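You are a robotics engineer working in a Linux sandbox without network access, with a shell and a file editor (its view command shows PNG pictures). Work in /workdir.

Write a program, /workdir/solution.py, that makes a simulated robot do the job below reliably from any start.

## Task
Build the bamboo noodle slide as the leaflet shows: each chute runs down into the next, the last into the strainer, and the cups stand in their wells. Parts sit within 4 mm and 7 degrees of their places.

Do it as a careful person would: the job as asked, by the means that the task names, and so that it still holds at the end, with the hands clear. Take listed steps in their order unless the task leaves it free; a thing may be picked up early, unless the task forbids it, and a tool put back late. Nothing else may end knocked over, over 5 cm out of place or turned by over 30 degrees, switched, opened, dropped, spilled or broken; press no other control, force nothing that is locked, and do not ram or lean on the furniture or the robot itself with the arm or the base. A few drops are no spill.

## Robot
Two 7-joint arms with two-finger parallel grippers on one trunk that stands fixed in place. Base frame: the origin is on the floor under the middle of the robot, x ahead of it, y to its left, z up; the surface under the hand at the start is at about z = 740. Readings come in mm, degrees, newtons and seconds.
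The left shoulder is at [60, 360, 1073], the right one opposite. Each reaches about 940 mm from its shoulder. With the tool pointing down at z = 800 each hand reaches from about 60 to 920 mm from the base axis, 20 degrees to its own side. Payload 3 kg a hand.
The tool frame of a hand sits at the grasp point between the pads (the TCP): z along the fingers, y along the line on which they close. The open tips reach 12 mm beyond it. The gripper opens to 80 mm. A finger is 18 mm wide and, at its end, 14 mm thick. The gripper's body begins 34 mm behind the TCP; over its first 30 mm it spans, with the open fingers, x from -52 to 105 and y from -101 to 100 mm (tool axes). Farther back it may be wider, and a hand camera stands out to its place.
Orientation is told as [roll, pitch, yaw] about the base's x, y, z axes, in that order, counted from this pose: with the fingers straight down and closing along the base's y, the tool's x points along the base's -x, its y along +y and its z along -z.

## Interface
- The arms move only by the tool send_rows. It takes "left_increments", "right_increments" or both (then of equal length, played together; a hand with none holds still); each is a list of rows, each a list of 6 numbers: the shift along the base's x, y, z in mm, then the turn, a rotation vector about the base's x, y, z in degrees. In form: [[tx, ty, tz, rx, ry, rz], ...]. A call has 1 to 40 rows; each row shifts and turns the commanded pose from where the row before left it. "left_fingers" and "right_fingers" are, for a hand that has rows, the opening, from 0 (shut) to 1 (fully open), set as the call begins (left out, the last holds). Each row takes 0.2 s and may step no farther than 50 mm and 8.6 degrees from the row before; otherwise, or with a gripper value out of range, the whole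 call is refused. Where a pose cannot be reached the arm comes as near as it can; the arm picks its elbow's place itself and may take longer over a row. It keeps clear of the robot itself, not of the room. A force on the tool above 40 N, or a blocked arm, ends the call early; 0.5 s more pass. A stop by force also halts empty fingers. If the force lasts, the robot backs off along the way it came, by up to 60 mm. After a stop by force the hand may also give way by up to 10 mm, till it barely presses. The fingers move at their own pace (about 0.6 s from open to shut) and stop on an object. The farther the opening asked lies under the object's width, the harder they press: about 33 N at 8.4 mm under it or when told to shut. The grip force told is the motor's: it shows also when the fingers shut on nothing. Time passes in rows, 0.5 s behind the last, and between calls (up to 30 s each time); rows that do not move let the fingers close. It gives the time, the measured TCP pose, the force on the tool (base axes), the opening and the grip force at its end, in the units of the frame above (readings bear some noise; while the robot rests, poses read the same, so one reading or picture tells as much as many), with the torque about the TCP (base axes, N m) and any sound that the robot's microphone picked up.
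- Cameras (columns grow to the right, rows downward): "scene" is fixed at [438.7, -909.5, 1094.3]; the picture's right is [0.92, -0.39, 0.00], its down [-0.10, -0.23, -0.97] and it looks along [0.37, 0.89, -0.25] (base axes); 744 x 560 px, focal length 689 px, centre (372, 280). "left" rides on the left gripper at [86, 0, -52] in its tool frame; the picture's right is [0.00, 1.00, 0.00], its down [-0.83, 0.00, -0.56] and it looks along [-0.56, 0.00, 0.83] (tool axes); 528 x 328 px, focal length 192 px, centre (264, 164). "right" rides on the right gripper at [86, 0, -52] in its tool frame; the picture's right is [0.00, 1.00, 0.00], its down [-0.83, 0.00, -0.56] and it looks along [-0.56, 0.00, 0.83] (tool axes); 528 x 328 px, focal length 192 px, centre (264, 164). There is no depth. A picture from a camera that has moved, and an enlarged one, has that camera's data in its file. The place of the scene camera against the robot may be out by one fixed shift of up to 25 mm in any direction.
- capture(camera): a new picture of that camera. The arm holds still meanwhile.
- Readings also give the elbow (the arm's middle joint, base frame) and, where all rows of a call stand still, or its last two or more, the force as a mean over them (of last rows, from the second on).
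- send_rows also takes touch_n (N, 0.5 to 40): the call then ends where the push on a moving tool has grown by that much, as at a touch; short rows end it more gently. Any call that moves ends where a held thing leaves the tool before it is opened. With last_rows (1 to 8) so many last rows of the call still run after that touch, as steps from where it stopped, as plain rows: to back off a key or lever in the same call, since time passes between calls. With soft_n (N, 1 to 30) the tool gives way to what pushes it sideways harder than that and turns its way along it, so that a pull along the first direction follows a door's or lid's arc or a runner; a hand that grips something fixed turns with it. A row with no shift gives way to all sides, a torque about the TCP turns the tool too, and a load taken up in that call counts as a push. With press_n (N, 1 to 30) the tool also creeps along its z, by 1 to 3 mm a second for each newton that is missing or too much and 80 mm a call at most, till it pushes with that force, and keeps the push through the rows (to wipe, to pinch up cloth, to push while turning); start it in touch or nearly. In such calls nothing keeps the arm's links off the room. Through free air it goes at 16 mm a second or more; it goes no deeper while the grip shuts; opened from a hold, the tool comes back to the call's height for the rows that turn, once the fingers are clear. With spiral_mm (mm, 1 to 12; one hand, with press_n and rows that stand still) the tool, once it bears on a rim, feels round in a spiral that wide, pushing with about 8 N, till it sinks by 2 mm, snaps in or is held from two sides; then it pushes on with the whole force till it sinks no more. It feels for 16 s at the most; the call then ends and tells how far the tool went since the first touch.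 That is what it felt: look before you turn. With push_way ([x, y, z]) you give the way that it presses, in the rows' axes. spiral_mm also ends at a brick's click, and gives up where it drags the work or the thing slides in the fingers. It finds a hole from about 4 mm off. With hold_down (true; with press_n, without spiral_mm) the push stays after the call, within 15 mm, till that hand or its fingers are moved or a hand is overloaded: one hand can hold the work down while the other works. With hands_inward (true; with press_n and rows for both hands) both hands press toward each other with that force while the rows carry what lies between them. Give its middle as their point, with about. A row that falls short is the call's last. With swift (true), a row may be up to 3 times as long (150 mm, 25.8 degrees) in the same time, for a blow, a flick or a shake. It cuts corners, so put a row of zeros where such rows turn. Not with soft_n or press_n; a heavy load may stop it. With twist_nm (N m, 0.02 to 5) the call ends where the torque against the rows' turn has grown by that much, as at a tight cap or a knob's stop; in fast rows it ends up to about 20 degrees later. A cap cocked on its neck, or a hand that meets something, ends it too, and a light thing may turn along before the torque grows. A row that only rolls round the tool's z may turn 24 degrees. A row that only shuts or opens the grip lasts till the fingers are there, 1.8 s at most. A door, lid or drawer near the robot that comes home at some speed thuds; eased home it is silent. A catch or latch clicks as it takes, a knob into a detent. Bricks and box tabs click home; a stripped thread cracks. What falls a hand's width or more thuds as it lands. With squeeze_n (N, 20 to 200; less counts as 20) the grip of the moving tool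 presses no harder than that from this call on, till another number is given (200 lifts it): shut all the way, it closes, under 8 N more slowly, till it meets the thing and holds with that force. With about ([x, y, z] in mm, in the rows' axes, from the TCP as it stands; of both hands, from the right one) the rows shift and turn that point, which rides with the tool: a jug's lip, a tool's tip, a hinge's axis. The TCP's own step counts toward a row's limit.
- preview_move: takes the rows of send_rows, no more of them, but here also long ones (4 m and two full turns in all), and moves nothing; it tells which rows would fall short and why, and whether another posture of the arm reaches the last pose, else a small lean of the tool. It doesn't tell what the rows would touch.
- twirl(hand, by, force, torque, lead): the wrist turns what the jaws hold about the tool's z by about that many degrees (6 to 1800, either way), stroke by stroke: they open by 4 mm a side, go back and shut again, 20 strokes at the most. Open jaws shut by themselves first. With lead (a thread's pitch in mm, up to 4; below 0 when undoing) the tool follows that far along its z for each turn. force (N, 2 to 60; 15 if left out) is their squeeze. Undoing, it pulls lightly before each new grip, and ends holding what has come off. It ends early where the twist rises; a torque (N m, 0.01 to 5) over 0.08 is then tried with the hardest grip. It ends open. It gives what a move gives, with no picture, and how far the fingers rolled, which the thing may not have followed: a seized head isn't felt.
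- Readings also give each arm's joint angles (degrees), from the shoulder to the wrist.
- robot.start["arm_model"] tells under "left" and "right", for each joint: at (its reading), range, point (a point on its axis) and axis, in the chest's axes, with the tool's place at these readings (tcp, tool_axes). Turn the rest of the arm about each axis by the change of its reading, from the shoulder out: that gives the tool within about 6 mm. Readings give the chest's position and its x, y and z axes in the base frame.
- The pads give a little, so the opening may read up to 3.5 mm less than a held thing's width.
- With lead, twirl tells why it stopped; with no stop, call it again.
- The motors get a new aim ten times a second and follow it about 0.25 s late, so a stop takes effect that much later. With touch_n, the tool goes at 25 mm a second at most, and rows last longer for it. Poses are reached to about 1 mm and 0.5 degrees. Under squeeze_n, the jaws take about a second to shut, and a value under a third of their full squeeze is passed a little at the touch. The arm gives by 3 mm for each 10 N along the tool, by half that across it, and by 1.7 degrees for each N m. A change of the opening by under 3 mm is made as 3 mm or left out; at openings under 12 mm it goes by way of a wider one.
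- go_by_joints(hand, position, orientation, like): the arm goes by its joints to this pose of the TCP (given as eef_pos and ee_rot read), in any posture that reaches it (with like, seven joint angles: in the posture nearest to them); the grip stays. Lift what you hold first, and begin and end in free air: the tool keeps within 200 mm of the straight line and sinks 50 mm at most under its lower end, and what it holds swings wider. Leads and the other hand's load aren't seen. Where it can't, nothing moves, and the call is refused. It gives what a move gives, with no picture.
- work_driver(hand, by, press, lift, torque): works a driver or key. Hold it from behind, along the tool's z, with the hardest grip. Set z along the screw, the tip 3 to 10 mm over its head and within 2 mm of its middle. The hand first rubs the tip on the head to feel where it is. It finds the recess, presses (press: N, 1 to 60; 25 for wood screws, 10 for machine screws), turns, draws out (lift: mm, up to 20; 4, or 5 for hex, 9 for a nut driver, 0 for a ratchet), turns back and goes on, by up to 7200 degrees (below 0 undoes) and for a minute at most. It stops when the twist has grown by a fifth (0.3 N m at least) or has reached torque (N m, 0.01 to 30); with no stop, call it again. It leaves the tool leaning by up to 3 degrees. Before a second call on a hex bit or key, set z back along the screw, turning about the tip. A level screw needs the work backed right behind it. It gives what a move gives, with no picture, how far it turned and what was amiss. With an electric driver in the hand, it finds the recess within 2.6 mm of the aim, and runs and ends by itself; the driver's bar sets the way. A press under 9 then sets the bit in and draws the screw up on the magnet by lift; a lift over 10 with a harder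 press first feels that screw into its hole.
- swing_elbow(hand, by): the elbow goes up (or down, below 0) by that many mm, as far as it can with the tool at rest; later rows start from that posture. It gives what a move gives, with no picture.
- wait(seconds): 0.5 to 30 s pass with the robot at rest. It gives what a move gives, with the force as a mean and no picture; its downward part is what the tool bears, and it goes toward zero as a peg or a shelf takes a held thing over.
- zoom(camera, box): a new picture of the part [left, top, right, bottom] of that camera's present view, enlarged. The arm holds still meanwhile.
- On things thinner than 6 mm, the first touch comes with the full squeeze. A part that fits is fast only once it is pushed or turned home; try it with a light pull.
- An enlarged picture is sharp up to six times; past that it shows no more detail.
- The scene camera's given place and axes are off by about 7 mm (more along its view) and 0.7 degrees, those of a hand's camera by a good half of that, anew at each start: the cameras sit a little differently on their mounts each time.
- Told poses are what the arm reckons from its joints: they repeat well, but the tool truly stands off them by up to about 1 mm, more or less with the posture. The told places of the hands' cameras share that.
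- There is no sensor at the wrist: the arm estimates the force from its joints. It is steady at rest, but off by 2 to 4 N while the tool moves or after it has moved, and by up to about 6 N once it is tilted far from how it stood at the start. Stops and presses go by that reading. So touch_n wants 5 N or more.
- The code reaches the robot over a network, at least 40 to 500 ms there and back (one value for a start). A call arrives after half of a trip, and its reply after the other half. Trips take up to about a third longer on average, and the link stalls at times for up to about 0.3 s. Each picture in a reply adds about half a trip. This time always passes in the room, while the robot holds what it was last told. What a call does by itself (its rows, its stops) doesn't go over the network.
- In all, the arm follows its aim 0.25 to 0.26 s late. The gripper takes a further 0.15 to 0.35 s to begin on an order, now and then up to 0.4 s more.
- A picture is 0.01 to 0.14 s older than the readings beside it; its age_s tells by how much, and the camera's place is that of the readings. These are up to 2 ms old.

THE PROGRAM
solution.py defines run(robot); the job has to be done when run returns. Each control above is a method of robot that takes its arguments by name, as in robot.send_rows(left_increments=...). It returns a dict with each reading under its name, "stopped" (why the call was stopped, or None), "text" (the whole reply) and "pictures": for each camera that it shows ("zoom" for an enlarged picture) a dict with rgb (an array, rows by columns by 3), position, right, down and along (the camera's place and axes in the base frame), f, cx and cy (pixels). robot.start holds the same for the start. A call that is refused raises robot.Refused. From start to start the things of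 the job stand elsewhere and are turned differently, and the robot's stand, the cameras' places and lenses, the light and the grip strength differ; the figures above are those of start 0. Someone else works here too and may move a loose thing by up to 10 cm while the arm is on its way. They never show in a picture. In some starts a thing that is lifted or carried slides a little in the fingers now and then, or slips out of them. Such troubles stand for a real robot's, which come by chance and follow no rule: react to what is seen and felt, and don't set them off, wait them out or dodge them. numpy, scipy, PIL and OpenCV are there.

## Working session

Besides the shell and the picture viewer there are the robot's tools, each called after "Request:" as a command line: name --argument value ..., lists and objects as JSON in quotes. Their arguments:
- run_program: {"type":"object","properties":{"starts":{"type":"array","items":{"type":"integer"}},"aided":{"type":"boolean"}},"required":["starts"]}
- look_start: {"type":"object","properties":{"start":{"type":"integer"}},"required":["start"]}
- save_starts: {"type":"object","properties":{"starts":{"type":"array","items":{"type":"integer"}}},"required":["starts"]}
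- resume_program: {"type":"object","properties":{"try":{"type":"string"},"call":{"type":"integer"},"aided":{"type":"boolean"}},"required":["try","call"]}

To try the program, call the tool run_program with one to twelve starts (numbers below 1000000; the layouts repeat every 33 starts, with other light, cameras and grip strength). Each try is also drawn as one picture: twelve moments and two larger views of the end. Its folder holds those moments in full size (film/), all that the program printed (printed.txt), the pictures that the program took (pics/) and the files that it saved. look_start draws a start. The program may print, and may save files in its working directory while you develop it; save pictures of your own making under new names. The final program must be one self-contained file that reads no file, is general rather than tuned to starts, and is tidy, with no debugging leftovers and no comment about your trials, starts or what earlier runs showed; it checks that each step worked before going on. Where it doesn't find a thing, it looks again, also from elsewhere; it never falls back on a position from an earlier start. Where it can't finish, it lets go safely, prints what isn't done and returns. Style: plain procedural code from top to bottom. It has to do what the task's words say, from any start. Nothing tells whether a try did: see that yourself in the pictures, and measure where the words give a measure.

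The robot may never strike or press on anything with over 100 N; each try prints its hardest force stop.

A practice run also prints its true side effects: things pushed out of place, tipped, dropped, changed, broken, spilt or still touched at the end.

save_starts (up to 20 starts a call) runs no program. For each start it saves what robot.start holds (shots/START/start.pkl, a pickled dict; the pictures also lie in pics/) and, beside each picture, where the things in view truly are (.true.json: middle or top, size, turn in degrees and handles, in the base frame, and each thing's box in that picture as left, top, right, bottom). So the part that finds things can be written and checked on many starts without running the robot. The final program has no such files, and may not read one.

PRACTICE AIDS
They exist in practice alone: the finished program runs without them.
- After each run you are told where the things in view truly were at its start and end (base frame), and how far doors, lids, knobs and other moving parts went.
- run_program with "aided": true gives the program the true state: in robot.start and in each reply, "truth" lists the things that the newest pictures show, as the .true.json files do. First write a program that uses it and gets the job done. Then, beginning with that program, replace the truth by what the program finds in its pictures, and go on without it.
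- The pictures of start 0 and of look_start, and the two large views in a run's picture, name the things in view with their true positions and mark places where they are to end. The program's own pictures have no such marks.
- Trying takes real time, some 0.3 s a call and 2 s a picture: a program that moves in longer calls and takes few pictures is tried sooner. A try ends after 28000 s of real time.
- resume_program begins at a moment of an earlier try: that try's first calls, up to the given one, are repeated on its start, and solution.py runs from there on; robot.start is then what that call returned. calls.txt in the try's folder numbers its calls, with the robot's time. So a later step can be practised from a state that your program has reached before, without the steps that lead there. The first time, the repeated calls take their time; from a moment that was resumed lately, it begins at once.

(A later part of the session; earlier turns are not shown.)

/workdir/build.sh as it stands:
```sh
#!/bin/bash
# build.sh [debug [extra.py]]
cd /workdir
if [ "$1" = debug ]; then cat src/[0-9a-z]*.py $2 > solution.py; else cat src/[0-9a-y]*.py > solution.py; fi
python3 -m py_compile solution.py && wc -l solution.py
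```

Request:
run_program --starts '[67,70,74,78,79,80,81,82]' --aided true

```text
start 67: the program ran to its end; ended at 665 s after 404 calls; force stops 0; side effects: none; picture: runs/019_start67/film.png
truly, at the start (base frame, mm): noodle slide board middle [794.0, -16.0, 759.0], turned -91.0 degrees; shortest bamboo post middle [720.0, 252.0, 769.0], turned -85.0 degrees; short bamboo post middle [760.0, 313.0, 790.0], turned -129.0 degrees; medium bamboo post middle [828.0, 227.0, 812.0], turned -85.0 degrees; tall bamboo post middle [851.0, 369.0, 833.0], turned -64.0 degrees; tallest bamboo post middle [865.0, 292.0, 855.0], turned -78.0 degrees; bamboo chute middle [605.0, -284.0, 765.0], turned -92.0 degrees; bamboo chute middle [692.0, -307.0, 765.0], turned 92.0 degrees; bamboo chute middle [766.0, -353.0, 765.0], turned -90.0 degrees; bamboo chute middle [860.0, -329.0, 765.0], turned 85.0 degrees; bamboo water spout middle [615.0, -143.0, 773.0], turned -101.0 degrees; wooden tub middle [625.0, 250.0, 762.0], turned -88.0 degrees; red strainer middle [704.0, 451.0, 765.0], turned -118.0 degrees; dipping cup middle [635.0, 131.0, 764.0], turned -108.0 degrees; dipping cup middle [584.0, 43.0, 764.0], turned -74.0 degrees; dipping cup middle [602.0, -44.0, 764.0], turned -78.0 degrees
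truly, at the end (base frame, mm): noodle slide board middle [794.0, -16.0, 759.0], turned -91.0 degrees; shortest bamboo post middle [736.0, -114.0, 791.0], turned 179.0 degrees; short bamboo post middle [808.0, -160.0, 812.0], turned -91.0 degrees; medium bamboo post middle [857.0, -84.0, 834.0], turned 180.0 degrees; tall bamboo post middle [858.0, 36.0, 855.0], turned -91.0 degrees; tallest bamboo post middle [859.0, 136.0, 877.0], turned -91.0 degrees; bamboo chute middle [809.0, -160.0, 872.0], turned 179.0 degrees; bamboo chute middle [857.0, -82.0, 915.0], turned -90.0 degrees; bamboo chute middle [859.0, 38.0, 958.0], turned -91.0 degrees; bamboo chute middle [736.0, -115.0, 829.0], turned 89.0 degrees; bamboo water spout middle [860.0, 122.0, 1009.0], turned -91.0 degrees; wooden tub middle [751.0, -19.0, 776.0], turned -88.0 degrees; red strainer middle [751.0, -20.0, 791.0], turned -119.0 degrees; dipping cup middle [734.0, 68.0, 778.0], turned -108.0 degrees; dipping cup middle [795.0, 102.0, 778.0], turned -105.0 degrees; dipping cup middle [736.0, 138.0, 778.0], turned -109.0 degrees
The noodle slide is built.

start 70: the program ran to its end; ended at 641 s after 397 calls; force stops 0; side effects: none; picture: runs/019_start70/film.png
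truly, at the start (base frame, mm): noodle slide board middle [751.0, -23.0, 759.0], turned -88.0 degrees; shortest bamboo post middle [727.0, 285.0, 769.0], turned -101.0 degrees; short bamboo post middle [843.0, 315.0, 790.0], turned -83.0 degrees; medium bamboo post middle [835.0, 224.0, 812.0], turned -75.0 degrees; tall bamboo post middle [784.0, 379.0, 833.0], turned -120.0 degrees; tallest bamboo post middle [959.0, 220.0, 855.0], turned -69.0 degrees; bamboo chute middle [605.0, -338.0, 765.0], turned -85.0 degrees; bamboo chute middle [689.0, -339.0, 765.0], turned 90.0 degrees; bamboo chute middle [772.0, -330.0, 765.0], turned -91.0 degrees; bamboo chute middle [838.0, -320.0, 765.0], turned 94.0 degrees; bamboo water spout middle [597.0, -139.0, 773.0], turned -95.0 degrees; wooden tub middle [622.0, 260.0, 762.0], turned -90.0 degrees; red strainer middle [670.0, 389.0, 765.0], turned -95.0 degrees; dipping cup middle [580.0, 161.0, 764.0], turned -102.0 degrees; dipping cup middle [583.0, 36.0, 764.0], turned -76.0 degrees; dipping cup middle [589.0, -44.0, 764.0], turned -84.0 degrees
truly, at the end (base frame, mm): noodle slide board middle [751.0, -23.0, 759.0], turned -88.0 degrees; shortest bamboo post middle [698.0, -124.0, 791.0], turned -178.0 degrees; short bamboo post middle [772.0, -166.0, 812.0], turned -87.0 degrees; medium bamboo post middle [817.0, -87.0, 834.0], turned -88.0 degrees; tall bamboo post middle [812.0, 33.0, 855.0], turned -178.0 degrees; tallest bamboo post middle [808.0, 133.0, 877.0], turned -88.0 degrees; bamboo chute middle [774.0, -166.0, 872.0], turned -177.0 degrees; bamboo chute middle [699.0, -125.0, 829.0], turned 92.0 degrees; bamboo chute middle [817.0, -86.0, 915.0], turned -88.0 degrees; bamboo chute middle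 [812.0, 34.0, 958.0], turned -88.0 degrees; bamboo water spout middle [809.0, 119.0, 1009.0], turned -88.0 degrees; wooden tub middle [709.0, -28.0, 776.0], turned -87.0 degrees; red strainer middle [708.0, -29.0, 791.0], turned -93.0 degrees; dipping cup middle [745.0, 95.0, 778.0], turned -100.0 degrees; dipping cup middle [687.0, 59.0, 778.0], turned -75.0 degrees; dipping cup middle [683.0, 127.0, 778.0], turned -97.0 degrees
The noodle slide is built.

start 74: the program ran to its end; ended at 1014 s after 591 calls; force stops 0; side effects: none; picture: runs/019_start74/film.png
truly, at the start (base frame, mm): noodle slide board middle [808.0, -4.0, 759.0], turned -95.0 degrees; shortest bamboo post middle [740.0, 233.0, 769.0], turned -95.0 degrees; short bamboo post middle [750.0, 291.0, 790.0], turned -105.0 degrees; medium bamboo post middle [832.0, 248.0, 812.0], turned -115.0 degrees; tall bamboo post middle [794.0, 366.0, 833.0], turned -81.0 degrees; tallest bamboo post middle [897.0, 275.0, 855.0], turned -94.0 degrees; bamboo chute middle [584.0, -297.0, 765.0], turned -90.0 degrees; bamboo chute middle [662.0, -344.0, 765.0], turned 90.0 degrees; bamboo chute middle [759.0, -343.0, 765.0], turned -90.0 degrees; bamboo chute middle [840.0, -318.0, 765.0], turned 96.0 degrees; bamboo water spout middle [594.0, -140.0, 773.0], turned -82.0 degrees; wooden tub middle [623.0, 232.0, 762.0], turned -88.0 degrees; red strainer middle [693.0, 408.0, 765.0], turned -102.0 degrees; dipping cup middle [616.0, 126.0, 764.0], turned -91.0 degrees; dipping cup middle [602.0, 38.0, 764.0], turned -93.0 degrees; dipping cup middle [624.0, -40.0, 764.0], turned -94.0 degrees
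truly, at the end (base frame, mm): noodle slide board middle [808.0, -4.0, 759.0], turned -95.0 degrees; shortest bamboo post middle [744.0, -98.0, 791.0], turned -5.0 degrees; short bamboo post middle [812.0, -148.0, 812.0], turned -95.0 degrees; medium bamboo post middle [866.0, -76.0, 834.0], turned -5.0 degrees; tall bamboo post middle [876.0, 44.0, 855.0], turned -5.0 degrees; tallest bamboo post middle [885.0, 144.0, 877.0], turned -95.0 degrees; bamboo chute middle [813.0, -148.0, 872.0], turned 176.0 degrees; bamboo chute middle [744.0, -99.0, 829.0], turned 85.0 degrees; bamboo chute middle [866.0, -74.0, 915.0], turned -95.0 degrees; bamboo chute middle [877.0, 45.0, 958.0], turned -95.0 degrees; bamboo water spout middle [883.0, 129.0, 1009.0], turned -95.0 degrees; wooden tub middle [766.0, -4.0, 776.0], turned -93.0 degrees; red strainer middle [765.0, -4.0, 791.0], turned -107.0 degrees; dipping cup middle [818.0, 114.0, 778.0], turned -111.0 degrees; dipping cup middle [756.0, 84.0, 778.0], turned -98.0 degrees; dipping cup middle [760.0, 154.0, 778.0], turned -54.0 degrees
The noodle slide is built.

start 78: the program ran to its end; ended at 761 s after 404 calls; force stops 0; side effects: none; picture: runs/019_start78/film.png
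truly, at the start (base frame, mm): noodle slide board middle [769.0, -11.0, 759.0], turned -91.0 degrees; shortest bamboo post middle [810.0, 229.0, 769.0], turned -77.0 degrees; short bamboo post middle [730.0, 346.0, 790.0], turned -87.0 degrees; medium bamboo post middle [892.0, 222.0, 812.0], turned -76.0 degrees; tall bamboo post middle [756.0, 403.0, 833.0], turned -90.0 degrees; tallest bamboo post middle [837.0, 293.0, 855.0], turned -93.0 degrees; bamboo chute middle [601.0, -340.0, 765.0], turned -99.0 degrees; bamboo chute middle [682.0, -344.0, 765.0], turned 91.0 degrees; bamboo chute middle [760.0, -332.0, 765.0], turned -90.0 degrees; bamboo chute middle [825.0, -338.0, 765.0], turned 91.0 degrees; bamboo water spout middle [587.0, -120.0, 773.0], turned -94.0 degrees; wooden tub middle [636.0, 251.0, 762.0], turned -88.0 degrees; red strainer middle [627.0, 394.0, 765.0], turned -96.0 degrees; dipping cup middle [604.0, 147.0, 764.0], turned -85.0 degrees; dipping cup middle [615.0, 70.0, 764.0], turned -86.0 degrees; dipping cup middle [604.0, -27.0, 764.0], turned -106.0 degrees
truly, at the end (base frame, mm): noodle slide board middle [769.0, -11.0, 759.0], turned -91.0 degrees; shortest bamboo post middle [711.0, -108.0, 791.0], turned -91.0 degrees; short bamboo post middle [782.0, -155.0, 812.0], turned -91.0 degrees; medium bamboo post middle [832.0, -79.0, 834.0], turned 179.0 degrees; tall bamboo post middle [834.0, 41.0, 855.0], turned -91.0 degrees; tallest bamboo post middle [836.0, 141.0, 877.0], turned -91.0 degrees; bamboo chute middle [784.0, -154.0, 872.0], turned 179.0 degrees; bamboo chute middle [711.0, -109.0, 829.0], turned 89.0 degrees; bamboo chute middle [831.0, -77.0, 915.0], turned -91.0 degrees; bamboo chute middle [835.0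, 42.0, 958.0], turned -91.0 degrees; bamboo water spout middle [836.0, 127.0, 1009.0], turned -91.0 degrees; wooden tub middle [727.0, -14.0, 776.0], turned -87.0 degrees; red strainer middle [728.0, -14.0, 791.0], turned -98.0 degrees; dipping cup middle [713.0, 143.0, 778.0], turned -87.0 degrees; dipping cup middle [710.0, 75.0, 778.0], turned -88.0 degrees; dipping cup middle [772.0, 107.0, 778.0], turned -108.0 degrees
The noodle slide is built.

start 79: the program ran to its end; ended at 701 s after 433 calls; force stops 0; side effects: none; picture: runs/019_start79/film.png
truly, at the start (base frame, mm): noodle slide board middle [759.0, -17.0, 759.0], turned -85.0 degrees; shortest bamboo post middle [743.0, 219.0, 769.0], turned -91.0 degrees; short bamboo post middle [768.0, 314.0, 790.0], turned -105.0 degrees; medium bamboo post middle [816.0, 238.0, 812.0], turned -77.0 degrees; tall bamboo post middle [786.0, 370.0, 833.0], turned -89.0 degrees; tallest bamboo post middle [871.0, 225.0, 855.0], turned -94.0 degrees; bamboo chute middle [588.0, -291.0, 765.0], turned -94.0 degrees; bamboo chute middle [671.0, -346.0, 765.0], turned 89.0 degrees; bamboo chute middle [769.0, -343.0, 765.0], turned -93.0 degrees; bamboo chute middle [869.0, -327.0, 765.0], turned 85.0 degrees; bamboo water spout middle [596.0, -149.0, 773.0], turned -98.0 degrees; wooden tub middle [616.0, 264.0, 762.0], turned -82.0 degrees; red strainer middle [658.0, 437.0, 765.0], turned -110.0 degrees; dipping cup middle [587.0, 129.0, 764.0], turned -106.0 degrees; dipping cup middle [585.0, 50.0, 764.0], turned -94.0 degrees; dipping cup middle [586.0, -43.0, 764.0], turned -85.0 degrees
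truly, at the end (base frame, mm): noodle slide board middle [759.0, -17.0, 759.0], turned -85.0 degrees; shortest bamboo post middle [712.0, -121.0, 791.0], turned -85.0 degrees; short bamboo post middle [788.0, -159.0, 812.0], turned -85.0 degrees; medium bamboo post middle [829.0, -79.0, 834.0], turned -85.0 degrees; tall bamboo post middle [817.0, 41.0, 855.0], turned -84.0 degrees; tallest bamboo post middle [808.0, 140.0, 877.0], turned -85.0 degrees; bamboo chute middle [789.0, -159.0, 872.0], turned -175.0 degrees; bamboo chute middle [712.0, -122.0, 829.0], turned 95.0 degrees; bamboo chute middle [829.0, -77.0, 915.0], turned -85.0 degrees; bamboo chute middle [817.0, 43.0, 958.0], turned -85.0 degrees; bamboo water spout middle [810.0, 127.0, 1009.0], turned -84.0 degrees; wooden tub middle [718.0, -26.0, 776.0], turned -76.0 degrees; red strainer middle [718.0, -25.0, 791.0], turned -104.0 degrees; dipping cup middle [684.0, 128.0, 778.0], turned -115.0 degrees; dipping cup middle [692.0, 60.0, 778.0], turned -91.0 degrees; dipping cup middle [749.0, 100.0, 778.0], turned -79.0 degrees
The noodle slide is built.

start 80: the program ran to its end; ended at 816 s after 474 calls; force stops 0; side effects: none; picture: runs/019_start80/film.png
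truly, at the start (base frame, mm): noodle slide board middle [786.0, -25.0, 759.0], turned -88.0 degrees; shortest bamboo post middle [721.0, 284.0, 769.0], turned -102.0 degrees; short bamboo post middle [796.0, 307.0, 790.0], turned -110.0 degrees; medium bamboo post middle [782.0, 213.0, 812.0], turned -84.0 degrees; tall bamboo post middle [743.0, 377.0, 833.0], turned -58.0 degrees; tallest bamboo post middle [866.0, 280.0, 855.0], turned -56.0 degrees; bamboo chute middle [607.0, -298.0, 765.0], turned -96.0 degrees; bamboo chute middle [690.0, -325.0, 765.0], turned 93.0 degrees; bamboo chute middle [761.0, -344.0, 765.0], turned -85.0 degrees; bamboo chute middle [845.0, -346.0, 765.0], turned 92.0 degrees; bamboo water spout middle [612.0, -163.0, 773.0], turned -90.0 degrees; wooden tub middle [605.0, 258.0, 762.0], turned -94.0 degrees; red strainer middle [636.0, 391.0, 765.0], turned -94.0 degrees; dipping cup middle [602.0, 153.0, 764.0], turned -69.0 degrees; dipping cup middle [587.0, 71.0, 764.0], turned -90.0 degrees; dipping cup middle [601.0, -59.0, 764.0], turned -90.0 degrees
truly, at the end (base frame, mm): noodle slide board middle [786.0, -25.0, 759.0], turned -88.0 degrees; shortest bamboo post middle [733.0, -125.0, 791.0], turned 2.0 degrees; short bamboo post middle [806.0, -168.0, 812.0], turned -88.0 degrees; medium bamboo post middle [852.0, -90.0, 834.0], turned -88.0 degrees; tall bamboo post middle [848.0, 30.0, 855.0], turned -88.0 degrees; tallest bamboo post middle [845.0, 130.0, 877.0], turned -88.0 degrees; bamboo chute middle [808.0, -168.0, 872.0], turned -178.0 degrees; bamboo chute middle [733.0, -126.0, 829.0], turned 92.0 degrees; bamboo chute middle [851.0, -88.0, 915.0], turned -88.0 degrees; bamboo chute middle [848.0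, 31.0, 958.0], turned -88.0 degrees; bamboo water spout middle [845.0, 116.0, 1009.0], turned -89.0 degrees; wooden tub middle [745.0, -30.0, 776.0], turned -93.0 degrees; red strainer middle [744.0, -30.0, 791.0], turned -91.0 degrees; dipping cup middle [721.0, 125.0, 778.0], turned -67.0 degrees; dipping cup middle [782.0, 93.0, 778.0], turned -88.0 degrees; dipping cup middle [724.0, 56.0, 778.0], turned -89.0 degrees
The noodle slide is built.

start 81: the program ran to its end; ended at 753 s after 439 calls; force stops 0; side effects: none; picture: runs/019_start81/film.png
truly, at the start (base frame, mm): noodle slide board middle [781.0, -16.0, 759.0], turned -98.0 degrees; shortest bamboo post middle [749.0, 225.0, 769.0], turned -100.0 degrees; short bamboo post middle [740.0, 296.0, 790.0], turned -91.0 degrees; medium bamboo post middle [829.0, 234.0, 812.0], turned -69.0 degrees; tall bamboo post middle [760.0, 404.0, 833.0], turned -112.0 degrees; tallest bamboo post middle [829.0, 322.0, 855.0], turned -112.0 degrees; bamboo chute middle [589.0, -311.0, 765.0], turned -97.0 degrees; bamboo chute middle [666.0, -325.0, 765.0], turned 83.0 degrees; bamboo chute middle [754.0, -340.0, 765.0], turned -82.0 degrees; bamboo chute middle [886.0, -322.0, 765.0], turned 115.0 degrees; bamboo water spout middle [605.0, -175.0, 773.0], turned -83.0 degrees; wooden tub middle [607.0, 268.0, 762.0], turned -87.0 degrees; red strainer middle [655.0, 415.0, 765.0], turned -67.0 degrees; dipping cup middle [580.0, 132.0, 764.0], turned -88.0 degrees; dipping cup middle [577.0, 37.0, 764.0], turned -83.0 degrees; dipping cup middle [600.0, -52.0, 764.0], turned -104.0 degrees
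truly, at the end (base frame, mm): noodle slide board middle [781.0, -16.0, 759.0], turned -98.0 degrees; shortest bamboo post middle [711.0, -106.0, 791.0], turned -98.0 degrees; short bamboo post middle [776.0, -161.0, 812.0], turned -98.0 degrees; medium bamboo post middle [834.0, -91.0, 834.0], turned -98.0 degrees; tall bamboo post middle [851.0, 27.0, 855.0], turned -98.0 degrees; tallest bamboo post middle [865.0, 127.0, 877.0], turned 172.0 degrees; bamboo chute middle [834.0, -90.0, 915.0], turned -98.0 degrees; bamboo chute middle [851.0, 29.0, 958.0], turned -98.0 degrees; bamboo chute middle [711.0, -108.0, 829.0], turned 82.0 degrees; bamboo chute middle [777.0, -161.0, 872.0], turned 172.0 degrees; bamboo water spout middle [863.0, 112.0, 1009.0], turned -98.0 degrees; wooden tub middle [738.0, -14.0, 776.0], turned -95.0 degrees; red strainer middle [737.0, -14.0, 791.0], turned -60.0 degrees; dipping cup middle [742.0, 143.0, 778.0], turned -81.0 degrees; dipping cup middle [798.0, 101.0, 778.0], turned -91.0 degrees; dipping cup middle [732.0, 75.0, 778.0], turned -98.0 degrees
The noodle slide is built.

start 82: the program ran to its end; ended at 758 s after 472 calls; force stops 0; side effects: none; picture: runs/019_start82/film.png
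truly, at the start (base frame, mm): noodle slide board middle [761.0, -6.0, 759.0], turned -92.0 degrees; shortest bamboo post middle [715.0, 251.0, 769.0], turned -102.0 degrees; short bamboo post middle [807.0, 319.0, 790.0], turned -102.0 degrees; medium bamboo post middle [783.0, 233.0, 812.0], turned -74.0 degrees; tall bamboo post middle [797.0, 394.0, 833.0], turned -69.0 degrees; tallest bamboo post middle [857.0, 253.0, 855.0], turned -45.0 degrees; bamboo chute middle [582.0, -324.0, 765.0], turned -91.0 degrees; bamboo chute middle [674.0, -352.0, 765.0], turned 78.0 degrees; bamboo chute middle [763.0, -309.0, 765.0], turned -91.0 degrees; bamboo chute middle [840.0, -313.0, 765.0], turned 80.0 degrees; bamboo water spout middle [592.0, -150.0, 773.0], turned -103.0 degrees; wooden tub middle [616.0, 263.0, 762.0], turned -98.0 degrees; red strainer middle [635.0, 404.0, 765.0], turned -80.0 degrees; dipping cup middle [593.0, 153.0, 764.0], turned -94.0 degrees; dipping cup middle [596.0, 64.0, 764.0], turned -64.0 degrees; dipping cup middle [584.0, -56.0, 764.0], turned -97.0 degrees
truly, at the end (base frame, mm): noodle slide board middle [761.0, -6.0, 759.0], turned -92.0 degrees; shortest bamboo post middle [701.0, -102.0, 791.0], turned 178.0 degrees; short bamboo post middle [771.0, -150.0, 812.0], turned -92.0 degrees; medium bamboo post middle [822.0, -76.0, 834.0], turned 178.0 degrees; tall bamboo post middle [827.0, 45.0, 855.0], turned -92.0 degrees; tallest bamboo post middle [831.0, 144.0, 877.0], turned -2.0 degrees; bamboo chute middle [772.0, -150.0, 872.0], turned 178.0 degrees; bamboo chute middle [701.0, -103.0, 829.0], turned 88.0 degrees; bamboo chute middle [822.0, -74.0, 915.0], turned -92.0 degrees; bamboo chute middle [827.0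, 46.0, 958.0], turned -92.0 degrees; bamboo water spout middle [830.0, 130.0, 1009.0], turned -93.0 degrees; wooden tub middle [719.0, -8.0, 776.0], turned -100.0 degrees; red strainer middle [720.0, -9.0, 791.0], turned -83.0 degrees; dipping cup middle [765.0, 111.0, 778.0], turned -96.0 degrees; dipping cup middle [706.0, 149.0, 778.0], turned -96.0 degrees; dipping cup middle [704.0, 80.0, 778.0], turned -99.0 degrees
The noodle slide is built.
```

```bash
cd /workdir && for s in 67 70 74 78 79 80 81 82; do echo "== $s"; grep -E "FAILED|NOTE|NO ROUTE|search|lost|SOUND|set_down|lower_until|Traceback|END" runs/019_start$s/out.txt | cut -c1-200 | head -20; done; ./py story.py 019_start74; ls runs/019_start74 | grep -v look | head -20
```

```text
== 67
  665  END real 1001 cpu 94
== 70
  641  END real 1055 cpu 90
== 74
  490   put FAILED
  490  search left
  502   check_map lost [('<post 4 (719.5,287.2,740.2|y-154.9 l0.5)>', (0.89, 85)), ('<post 5 (896.6,274.8,740.5|y-0.1 l0.1)>', (0.27, 85))]
  570  search left
  866   put FAILED
  866   set_down <left chute w4 lean27 hd0 step=chute 4 cost2.8 at (878.4,43.7,955.4|y-95.7 l1.9) goal (876.7,43.1,933.1|y-94.8 l0.0)> (599.2,-0.7,740.6|y-90.1 l0.5)
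  899   take FAILED
  899   put FAILED
  899  search left
 1013  END real 1435 cpu 147
== 78
  516   NOTE go_by_joints [-30.7, 14.9, 10.8, 99.8, 23.4, 71.8, -108.9]
  760  END real 1078 cpu 95
== 79
  401   NOTE go_by_joints [-30.0, 15.5, 10.3, 98.9, 23.0, 72.2, -108.8]
  701  END real 1053 cpu 94
== 80
  444   NOTE go_by_joints [-30.6, 15.1, 10.6, 99.4, 23.6, 72.3, -109.0]
  815  END real 1223 cpu 100
== 81
  485   take FAILED
  485   put FAILED
  485   lower_until_borne <left post 5 w33 lean23 hd270 step=post 5 cost0.8 at (828.8,322.8,740.6|y-21.4 l0.1) goal (863.8,127.9,762.0|y-97.7 l0.0)>
  489  search left
  752  END real 1100 cpu 102
== 82
  508   NOTE go_by_joints [-30.4, 15.0, 10.4, 99.6, 23.6, 72.2, -108.5]
  651    approach FAILED
  651   take FAILED
  651  search left
  757  END real 1176 cpu 108
51 l tub; 112 l strainer; 146 l cup 1; 178 l cup 2; 209 l cup 3; 240 l post 2 w33 c1 (749,290,740)>(640,70,740); 275 l post 1 w33 c2 (739,232,740)>(640,-35,740); 317 r post 1; 347 r post 2; 386 l post 3 w33 c1 (831,246,740)>(640,-35,740); 425 r post 3; 465 l post 4 SLIP search maplost ex; 520 l post 4 w33 c11 (804,347,757~)>(600,198,757~) search ex; 602 l post 4 w33 c6 (607,197,758~)>(640,-35,740); 639 l post 4; 669 l post 5; 705 r chute 1; 733 r chute 2; 762 r chute 3; 793 r chute w43 c4 (840,-317,740)>(600,0,740); 845 l chute 4 set_down; 886 l chute 4 SLIP take! search ex; 932 l chute 4; 970 l spout; 1006 inspect;  1013  END real 1435 cpu 147
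calls.txt
film
film.png
out.txt
pics
printed.txt
solution.py
```

View /workdir/runs/019_start74/film.png

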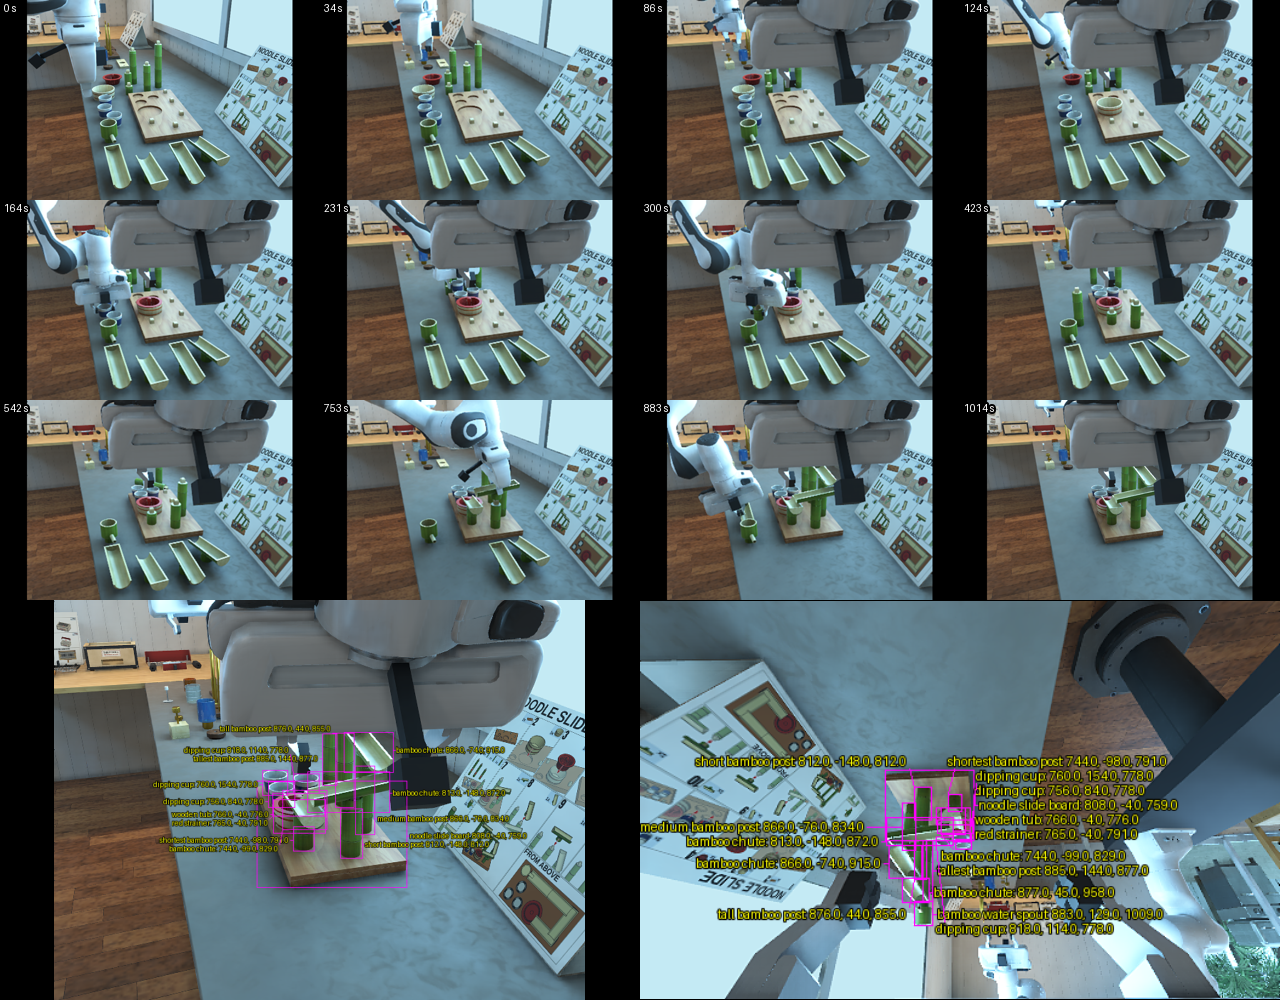

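```bash
cd /workdir && ./build.sh && md5sum solution.py && grep -nE "truth|pickle|open\(|print|import|debug|TODO" solution.py; python3 -m pyflakes solution.py 2>&1 | head
```

```text
1971 solution.py
2f746d6c156142fd4009099ae6268544  solution.py
7:import cv2
8:import numpy as np
9:from scipy.spatial import ConvexHull
10:from scipy.spatial.distance import cdist
11:from scipy.spatial.transform import Rotation
1971:    print("Not done: " + ", ".join(undone) if undone else "The noodle slide is built.")
python3.13: No module named pyflakes
```

Request:
run_program --starts '[20,21,22,23,24,25,26]'

```text
start 20: the program ran to its end; ended at 678 s after 394 calls; force stops 0; side effects: none; picture: runs/020_start20/film.png
truly, at the start (base frame, mm): noodle slide board middle [767.0, -21.0, 759.0], turned -91.0 degrees; shortest bamboo post middle [721.0, 224.0, 769.0], turned -79.0 degrees; short bamboo post middle [825.0, 207.0, 790.0], turned -94.0 degrees; medium bamboo post middle [820.0, 264.0, 812.0], turned -101.0 degrees; tall bamboo post middle [804.0, 414.0, 833.0], turned -66.0 degrees; tallest bamboo post middle [916.0, 283.0, 855.0], turned -97.0 degrees; bamboo chute middle [606.0, -303.0, 765.0], turned -87.0 degrees; bamboo chute middle [677.0, -331.0, 765.0], turned 92.0 degrees; bamboo chute middle [743.0, -317.0, 765.0], turned -92.0 degrees; bamboo chute middle [870.0, -306.0, 765.0], turned 114.0 degrees; bamboo water spout middle [598.0, -147.0, 773.0], turned -73.0 degrees; wooden tub middle [625.0, 265.0, 762.0], turned -88.0 degrees; red strainer middle [690.0, 407.0, 765.0], turned -102.0 degrees; dipping cup middle [597.0, 149.0, 764.0], turned -106.0 degrees; dipping cup middle [609.0, 59.0, 764.0], turned -76.0 degrees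; dipping cup middle [590.0, -51.0, 764.0], turned -83.0 degrees
truly, at the end (base frame, mm): noodle slide board middle [766.0, -21.0, 759.0], turned -91.0 degrees; shortest bamboo post middle [708.0, -119.0, 791.0], turned -91.0 degrees; short bamboo post middle [780.0, -166.0, 812.0], turned 177.0 degrees; medium bamboo post middle [829.0, -90.0, 834.0], turned 179.0 degrees; tall bamboo post middle [831.0, 31.0, 855.0], turned -91.0 degrees; tallest bamboo post middle [833.0, 131.0, 877.0], turned -91.0 degrees; bamboo chute middle [781.0, -166.0, 872.0], turned 179.0 degrees; bamboo chute middle [829.0, -89.0, 915.0], turned -91.0 degrees; bamboo chute middle [831.0, 32.0, 958.0], turned -91.0 degrees; bamboo chute middle [709.0, -120.0, 829.0], turned 89.0 degrees; bamboo water spout middle [832.0, 116.0, 1009.0], turned -91.0 degrees; wooden tub middle [725.0, -25.0, 776.0], turned -90.0 degrees; red strainer middle [724.0, -24.0, 791.0], turned -102.0 degrees; dipping cup middle [708.0, 63.0, 778.0], turned -107.0 degrees; dipping cup middle [768.0, 95.0, 778.0], turned -76.0 degrees; dipping cup middle [709.0, 131.0, 778.0], turned -99.0 degrees
The noodle slide is built.

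start 21: the program ran to its end; ended at 700 s after 423 calls; force stops 0; side effects: none; picture: runs/020_start21/film.png
truly, at the start (base frame, mm): noodle slide board middle [760.0, -9.0, 759.0], turned -88.0 degrees; shortest bamboo post middle [773.0, 225.0, 769.0], turned -102.0 degrees; short bamboo post middle [740.0, 298.0, 790.0], turned -78.0 degrees; medium bamboo post middle [833.0, 238.0, 812.0], turned -98.0 degrees; tall bamboo post middle [764.0, 386.0, 833.0], turned -96.0 degrees; tallest bamboo post middle [821.0, 354.0, 855.0], turned -104.0 degrees; bamboo chute middle [585.0, -259.0, 765.0], turned -82.0 degrees; bamboo chute middle [668.0, -291.0, 765.0], turned 78.0 degrees; bamboo chute middle [753.0, -336.0, 765.0], turned -94.0 degrees; bamboo chute middle [857.0, -352.0, 765.0], turned 113.0 degrees; bamboo water spout middle [587.0, -118.0, 773.0], turned -94.0 degrees; wooden tub middle [626.0, 266.0, 762.0], turned -88.0 degrees; red strainer middle [660.0, 389.0, 765.0], turned -89.0 degrees; dipping cup middle [610.0, 140.0, 764.0], turned -88.0 degrees; dipping cup middle [606.0, 58.0, 764.0], turned -89.0 degrees; dipping cup middle [596.0, -29.0, 764.0], turned -95.0 degrees
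truly, at the end (base frame, mm): noodle slide board middle [760.0, -9.0, 759.0], turned -88.0 degrees; shortest bamboo post middle [708.0, -109.0, 791.0], turned -88.0 degrees; short bamboo post middle [781.0, -152.0, 812.0], turned -88.0 degrees; medium bamboo post middle [826.0, -73.0, 834.0], turned -178.0 degrees; tall bamboo post middle [822.0, 46.0, 855.0], turned -88.0 degrees; tallest bamboo post middle [819.0, 147.0, 877.0], turned -88.0 degrees; bamboo chute middle [826.0, -72.0, 915.0], turned -88.0 degrees; bamboo chute middle [822.0, 48.0, 958.0], turned -88.0 degrees; bamboo chute middle [783.0, -152.0, 872.0], turned -178.0 degrees; bamboo chute middle [708.0, -110.0, 829.0], turned 92.0 degrees; bamboo water spout middle [819.0, 133.0, 1009.0], turned -88.0 degrees; wooden tub middle [718.0, -14.0, 776.0], turned -85.0 degrees; red strainer middle [718.0, -14.0, 791.0], turned -88.0 degrees; dipping cup middle [756.0, 109.0, 778.0], turned -85.0 degrees; dipping cup middle [698.0, 72.0, 778.0], turned -88.0 degrees; dipping cup middle [695.0, 142.0, 778.0], turned -93.0 degrees
The noodle slide is built.

start 22: the program ran to its end; ended at 778 s after 454 calls; force stops 0; side effects: none; picture: runs/020_start22/film.png
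truly, at the start (base frame, mm): noodle slide board middle [796.0, -18.0, 759.0], turned -86.0 degrees; shortest bamboo post middle [715.0, 282.0, 769.0], turned -108.0 degrees; short bamboo post middle [740.0, 346.0, 790.0], turned -95.0 degrees; medium bamboo post middle [793.0, 242.0, 812.0], turned -97.0 degrees; tall bamboo post middle [775.0, 420.0, 833.0], turned -76.0 degrees; tallest bamboo post middle [877.0, 273.0, 855.0], turned -62.0 degrees; bamboo chute middle [589.0, -305.0, 765.0], turned -82.0 degrees; bamboo chute middle [674.0, -317.0, 765.0], turned 97.0 degrees; bamboo chute middle [760.0, -352.0, 765.0], turned -94.0 degrees; bamboo chute middle [839.0, -305.0, 765.0], turned 92.0 degrees; bamboo water spout middle [583.0, -147.0, 773.0], turned -95.0 degrees; wooden tub middle [616.0, 251.0, 762.0], turned -86.0 degrees; red strainer middle [646.0, 400.0, 765.0], turned -80.0 degrees; dipping cup middle [582.0, 130.0, 764.0], turned -76.0 degrees; dipping cup middle [594.0, 42.0, 764.0], turned -73.0 degrees; dipping cup middle [598.0, -53.0, 764.0], turned -95.0 degrees
truly, at the end (base frame, mm): noodle slide board middle [796.0, -18.0, 759.0], turned -86.0 degrees; shortest bamboo post middle [747.0, -121.0, 791.0], turned 5.0 degrees; short bamboo post middle [822.0, -160.0, 812.0], turned -85.0 degrees; medium bamboo post middle [864.0, -80.0, 834.0], turned 5.0 degrees; tall bamboo post middle [855.0, 40.0, 855.0], turned 4.0 degrees; tallest bamboo post middle [848.0, 139.0, 877.0], turned -86.0 degrees; bamboo chute middle [824.0, -160.0, 872.0], turned -175.0 degrees; bamboo chute middle [747.0, -122.0, 829.0], turned 94.0 degrees; bamboo chute middle [864.0, -78.0, 915.0], turned -86.0 degrees; bamboo chute middle [856.0, 41.0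, 958.0], turned -86.0 degrees; bamboo water spout middle [849.0, 125.0, 1009.0], turned -86.0 degrees; wooden tub middle [755.0, -24.0, 776.0], turned -80.0 degrees; red strainer middle [755.0, -24.0, 791.0], turned -76.0 degrees; dipping cup middle [725.0, 129.0, 778.0], turned -72.0 degrees; dipping cup middle [788.0, 100.0, 778.0], turned -69.0 degrees; dipping cup middle [730.0, 60.0, 778.0], turned -90.0 degrees
The noodle slide is built.

start 23: the program ran to its end; ended at 739 s after 432 calls; force stops 0; side effects: none; picture: runs/020_start23/film.png
truly, at the start (base frame, mm): noodle slide board middle [757.0, -11.0, 759.0], turned -94.0 degrees; shortest bamboo post middle [769.0, 284.0, 769.0], turned -91.0 degrees; short bamboo post middle [824.0, 347.0, 790.0], turned -99.0 degrees; medium bamboo post middle [819.0, 228.0, 812.0], turned -75.0 degrees; tall bamboo post middle [865.0, 410.0, 833.0], turned -119.0 degrees; tallest bamboo post middle [707.0, 305.0, 855.0], turned -86.0 degrees; bamboo chute middle [599.0, -362.0, 765.0], turned -93.0 degrees; bamboo chute middle [687.0, -319.0, 765.0], turned 97.0 degrees; bamboo chute middle [759.0, -323.0, 765.0], turned -90.0 degrees; bamboo chute middle [856.0, -328.0, 765.0], turned 89.0 degrees; bamboo water spout middle [590.0, -138.0, 773.0], turned -97.0 degrees; wooden tub middle [622.0, 260.0, 762.0], turned -90.0 degrees; red strainer middle [704.0, 441.0, 765.0], turned -81.0 degrees; dipping cup middle [574.0, 165.0, 764.0], turned -88.0 degrees; dipping cup middle [599.0, 76.0, 764.0], turned -98.0 degrees; dipping cup middle [588.0, -39.0, 764.0], turned -100.0 degrees
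truly, at the end (base frame, mm): noodle slide board middle [757.0, -11.0, 759.0], turned -94.0 degrees; shortest bamboo post middle [694.0, -106.0, 791.0], turned -94.0 degrees; short bamboo post middle [762.0, -156.0, 812.0], turned -94.0 degrees; medium bamboo post middle [816.0, -83.0, 834.0], turned -94.0 degrees; tall bamboo post middle [824.0, 36.0, 855.0], turned 176.0 degrees; tallest bamboo post middle [832.0, 136.0, 877.0], turned -95.0 degrees; bamboo chute middle [764.0, -156.0, 872.0], turned 176.0 degrees; bamboo chute middle [816.0, -82.0, 915.0], turned -95.0 degrees; bamboo chute middle [825.0, 38.0, 958.0], turned -94.0 degrees; bamboo chute middle [694.0, -108.0, 829.0], turned 86.0 degrees; bamboo water spout middle [831.0, 122.0, 1009.0], turned -95.0 degrees; wooden tub middle [714.0, -13.0, 776.0], turned -95.0 degrees; red strainer middle [714.0, -12.0, 791.0], turned -91.0 degrees; dipping cup middle [766.0, 106.0, 778.0], turned -93.0 degrees; dipping cup middle [704.0, 76.0, 778.0], turned -103.0 degrees; dipping cup middle [709.0, 145.0, 778.0], turned -119.0 degrees
The noodle slide is built.

start 24: the program ran to its end; ended at 701 s after 439 calls; force stops 0; side effects: none; picture: runs/020_start24/film.png
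truly, at the start (base frame, mm): noodle slide board middle [765.0, -22.0, 759.0], turned -88.0 degrees; shortest bamboo post middle [735.0, 216.0, 769.0], turned -107.0 degrees; short bamboo post middle [747.0, 298.0, 790.0], turned -99.0 degrees; medium bamboo post middle [793.0, 231.0, 812.0], turned -87.0 degrees; tall bamboo post middle [822.0, 296.0, 833.0], turned -108.0 degrees; tallest bamboo post middle [879.0, 256.0, 855.0], turned -86.0 degrees; bamboo chute middle [582.0, -321.0, 765.0], turned -85.0 degrees; bamboo chute middle [671.0, -351.0, 765.0], turned 83.0 degrees; bamboo chute middle [745.0, -315.0, 765.0], turned -94.0 degrees; bamboo chute middle [878.0, -306.0, 765.0], turned 105.0 degrees; bamboo water spout middle [603.0, -168.0, 773.0], turned -101.0 degrees; wooden tub middle [617.0, 245.0, 762.0], turned -93.0 degrees; red strainer middle [696.0, 436.0, 765.0], turned -74.0 degrees; dipping cup middle [592.0, 134.0, 764.0], turned -120.0 degrees; dipping cup middle [586.0, 43.0, 764.0], turned -84.0 degrees; dipping cup middle [601.0, -54.0, 764.0], turned -97.0 degrees
truly, at the end (base frame, mm): noodle slide board middle [765.0, -22.0, 759.0], turned -88.0 degrees; shortest bamboo post middle [712.0, -123.0, 791.0], turned -178.0 degrees; short bamboo post middle [786.0, -165.0, 812.0], turned -177.0 degrees; medium bamboo post middle [831.0, -86.0, 834.0], turned -88.0 degrees; tall bamboo post middle [826.0, 33.0, 855.0], turned -88.0 degrees; tallest bamboo post middle [822.0, 134.0, 877.0], turned -87.0 degrees; bamboo chute middle [713.0, -124.0, 829.0], turned 92.0 degrees; bamboo chute middle [787.0, -165.0, 872.0], turned -178.0 degrees; bamboo chute middle [831.0, -85.0, 915.0], turned -87.0 degrees; bamboo chute middle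 [826.0, 35.0, 958.0], turned -87.0 degrees; bamboo water spout middle [823.0, 120.0, 1009.0], turned -88.0 degrees; wooden tub middle [721.0, -28.0, 776.0], turned -89.0 degrees; red strainer middle [722.0, -28.0, 791.0], turned -71.0 degrees; dipping cup middle [697.0, 128.0, 778.0], turned -118.0 degrees; dipping cup middle [700.0, 59.0, 778.0], turned -81.0 degrees; dipping cup middle [761.0, 95.0, 778.0], turned -95.0 degrees
The noodle slide is built.

start 25: the program ran to its end; ended at 798 s after 462 calls; force stops 0; side effects: none; picture: runs/020_start25/film.png
truly, at the start (base frame, mm): noodle slide board middle [767.0, -4.0, 759.0], turned -85.0 degrees; shortest bamboo post middle [727.0, 248.0, 769.0], turned -92.0 degrees; short bamboo post middle [732.0, 333.0, 790.0], turned -106.0 degrees; medium bamboo post middle [788.0, 241.0, 812.0], turned -101.0 degrees; tall bamboo post middle [822.0, 298.0, 833.0], turned -65.0 degrees; tallest bamboo post middle [937.0, 243.0, 855.0], turned -73.0 degrees; bamboo chute middle [607.0, -317.0, 765.0], turned -97.0 degrees; bamboo chute middle [682.0, -318.0, 765.0], turned 93.0 degrees; bamboo chute middle [747.0, -344.0, 765.0], turned -91.0 degrees; bamboo chute middle [885.0, -294.0, 765.0], turned 114.0 degrees; bamboo water spout middle [595.0, -140.0, 773.0], turned -114.0 degrees; wooden tub middle [631.0, 262.0, 762.0], turned -89.0 degrees; red strainer middle [618.0, 416.0, 765.0], turned -84.0 degrees; dipping cup middle [574.0, 131.0, 764.0], turned -89.0 degrees; dipping cup middle [583.0, 42.0, 764.0], turned -92.0 degrees; dipping cup middle [586.0, -31.0, 764.0], turned -96.0 degrees
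truly, at the end (base frame, mm): noodle slide board middle [767.0, -4.0, 759.0], turned -85.0 degrees; shortest bamboo post middle [719.0, -107.0, 791.0], turned -175.0 degrees; short bamboo post middle [795.0, -146.0, 812.0], turned -85.0 degrees; medium bamboo post middle [836.0, -65.0, 834.0], turned -175.0 degrees; tall bamboo post middle [825.0, 54.0, 855.0], turned -85.0 degrees; tallest bamboo post middle [816.0, 154.0, 877.0], turned -86.0 degrees; bamboo chute middle [796.0, -146.0, 872.0], turned -175.0 degrees; bamboo chute middle [719.0, -108.0, 829.0], turned 95.0 degrees; bamboo chute middle [836.0, -64.0, 915.0], turned -85.0 degrees; bamboo chute middle [826.0, 55.0, 958.0], turned -85.0 degrees; bamboo water spout middle [818.0, 139.0, 1009.0], turned -85.0 degrees; wooden tub middle [725.0, -12.0, 776.0], turned -84.0 degrees; red strainer middle [725.0, -12.0, 791.0], turned -79.0 degrees; dipping cup middle [700.0, 74.0, 778.0], turned -85.0 degrees; dipping cup middle [693.0, 143.0, 778.0], turned -102.0 degrees; dipping cup middle [756.0, 112.0, 778.0], turned -107.0 degrees
The noodle slide is built.

start 26: the program ran to its end; ended at 821 s after 483 calls; force stops 0; side effects: none; picture: runs/020_start26/film.png
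truly, at the start (base frame, mm): noodle slide board middle [777.0, -14.0, 759.0], turned -88.0 degrees; shortest bamboo post middle [729.0, 242.0, 769.0], turned -95.0 degrees; short bamboo post middle [778.0, 300.0, 790.0], turned -108.0 degrees; medium bamboo post middle [785.0, 231.0, 812.0], turned -92.0 degrees; tall bamboo post middle [722.0, 368.0, 833.0], turned -89.0 degrees; tallest bamboo post middle [864.0, 238.0, 855.0], turned -118.0 degrees; bamboo chute middle [602.0, -340.0, 765.0], turned -86.0 degrees; bamboo chute middle [677.0, -325.0, 765.0], turned 84.0 degrees; bamboo chute middle [760.0, -327.0, 765.0], turned -77.0 degrees; bamboo chute middle [888.0, -312.0, 765.0], turned 108.0 degrees; bamboo water spout middle [627.0, -160.0, 773.0], turned -94.0 degrees; wooden tub middle [631.0, 264.0, 762.0], turned -84.0 degrees; red strainer middle [628.0, 440.0, 765.0], turned -98.0 degrees; dipping cup middle [601.0, 144.0, 764.0], turned -98.0 degrees; dipping cup middle [600.0, 42.0, 764.0], turned -89.0 degrees; dipping cup middle [619.0, -58.0, 764.0], turned -102.0 degrees
truly, at the end (base frame, mm): noodle slide board middle [777.0, -14.0, 759.0], turned -88.0 degrees; shortest bamboo post middle [723.0, -115.0, 791.0], turned -88.0 degrees; short bamboo post middle [796.0, -158.0, 812.0], turned -179.0 degrees; medium bamboo post middle [842.0, -80.0, 834.0], turned -89.0 degrees; tall bamboo post middle [839.0, 40.0, 855.0], turned -88.0 degrees; tallest bamboo post middle [836.0, 140.0, 877.0], turned -89.0 degrees; bamboo chute middle [842.0, -79.0, 915.0], turned -89.0 degrees; bamboo chute middle [839.0, 41.0, 958.0], turned -89.0 degrees; bamboo chute middle [722.0, -116.0, 829.0], turned 92.0 degrees; bamboo chute middle [797.0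, -158.0, 872.0], turned -179.0 degrees; bamboo water spout middle [837.0, 126.0, 1009.0], turned -89.0 degrees; wooden tub middle [734.0, -19.0, 776.0], turned -78.0 degrees; red strainer middle [732.0, -20.0, 791.0], turned -95.0 degrees; dipping cup middle [773.0, 103.0, 778.0], turned -97.0 degrees; dipping cup middle [714.0, 68.0, 778.0], turned -88.0 degrees; dipping cup middle [711.0, 136.0, 778.0], turned -100.0 degrees
The noodle slide is built.
```

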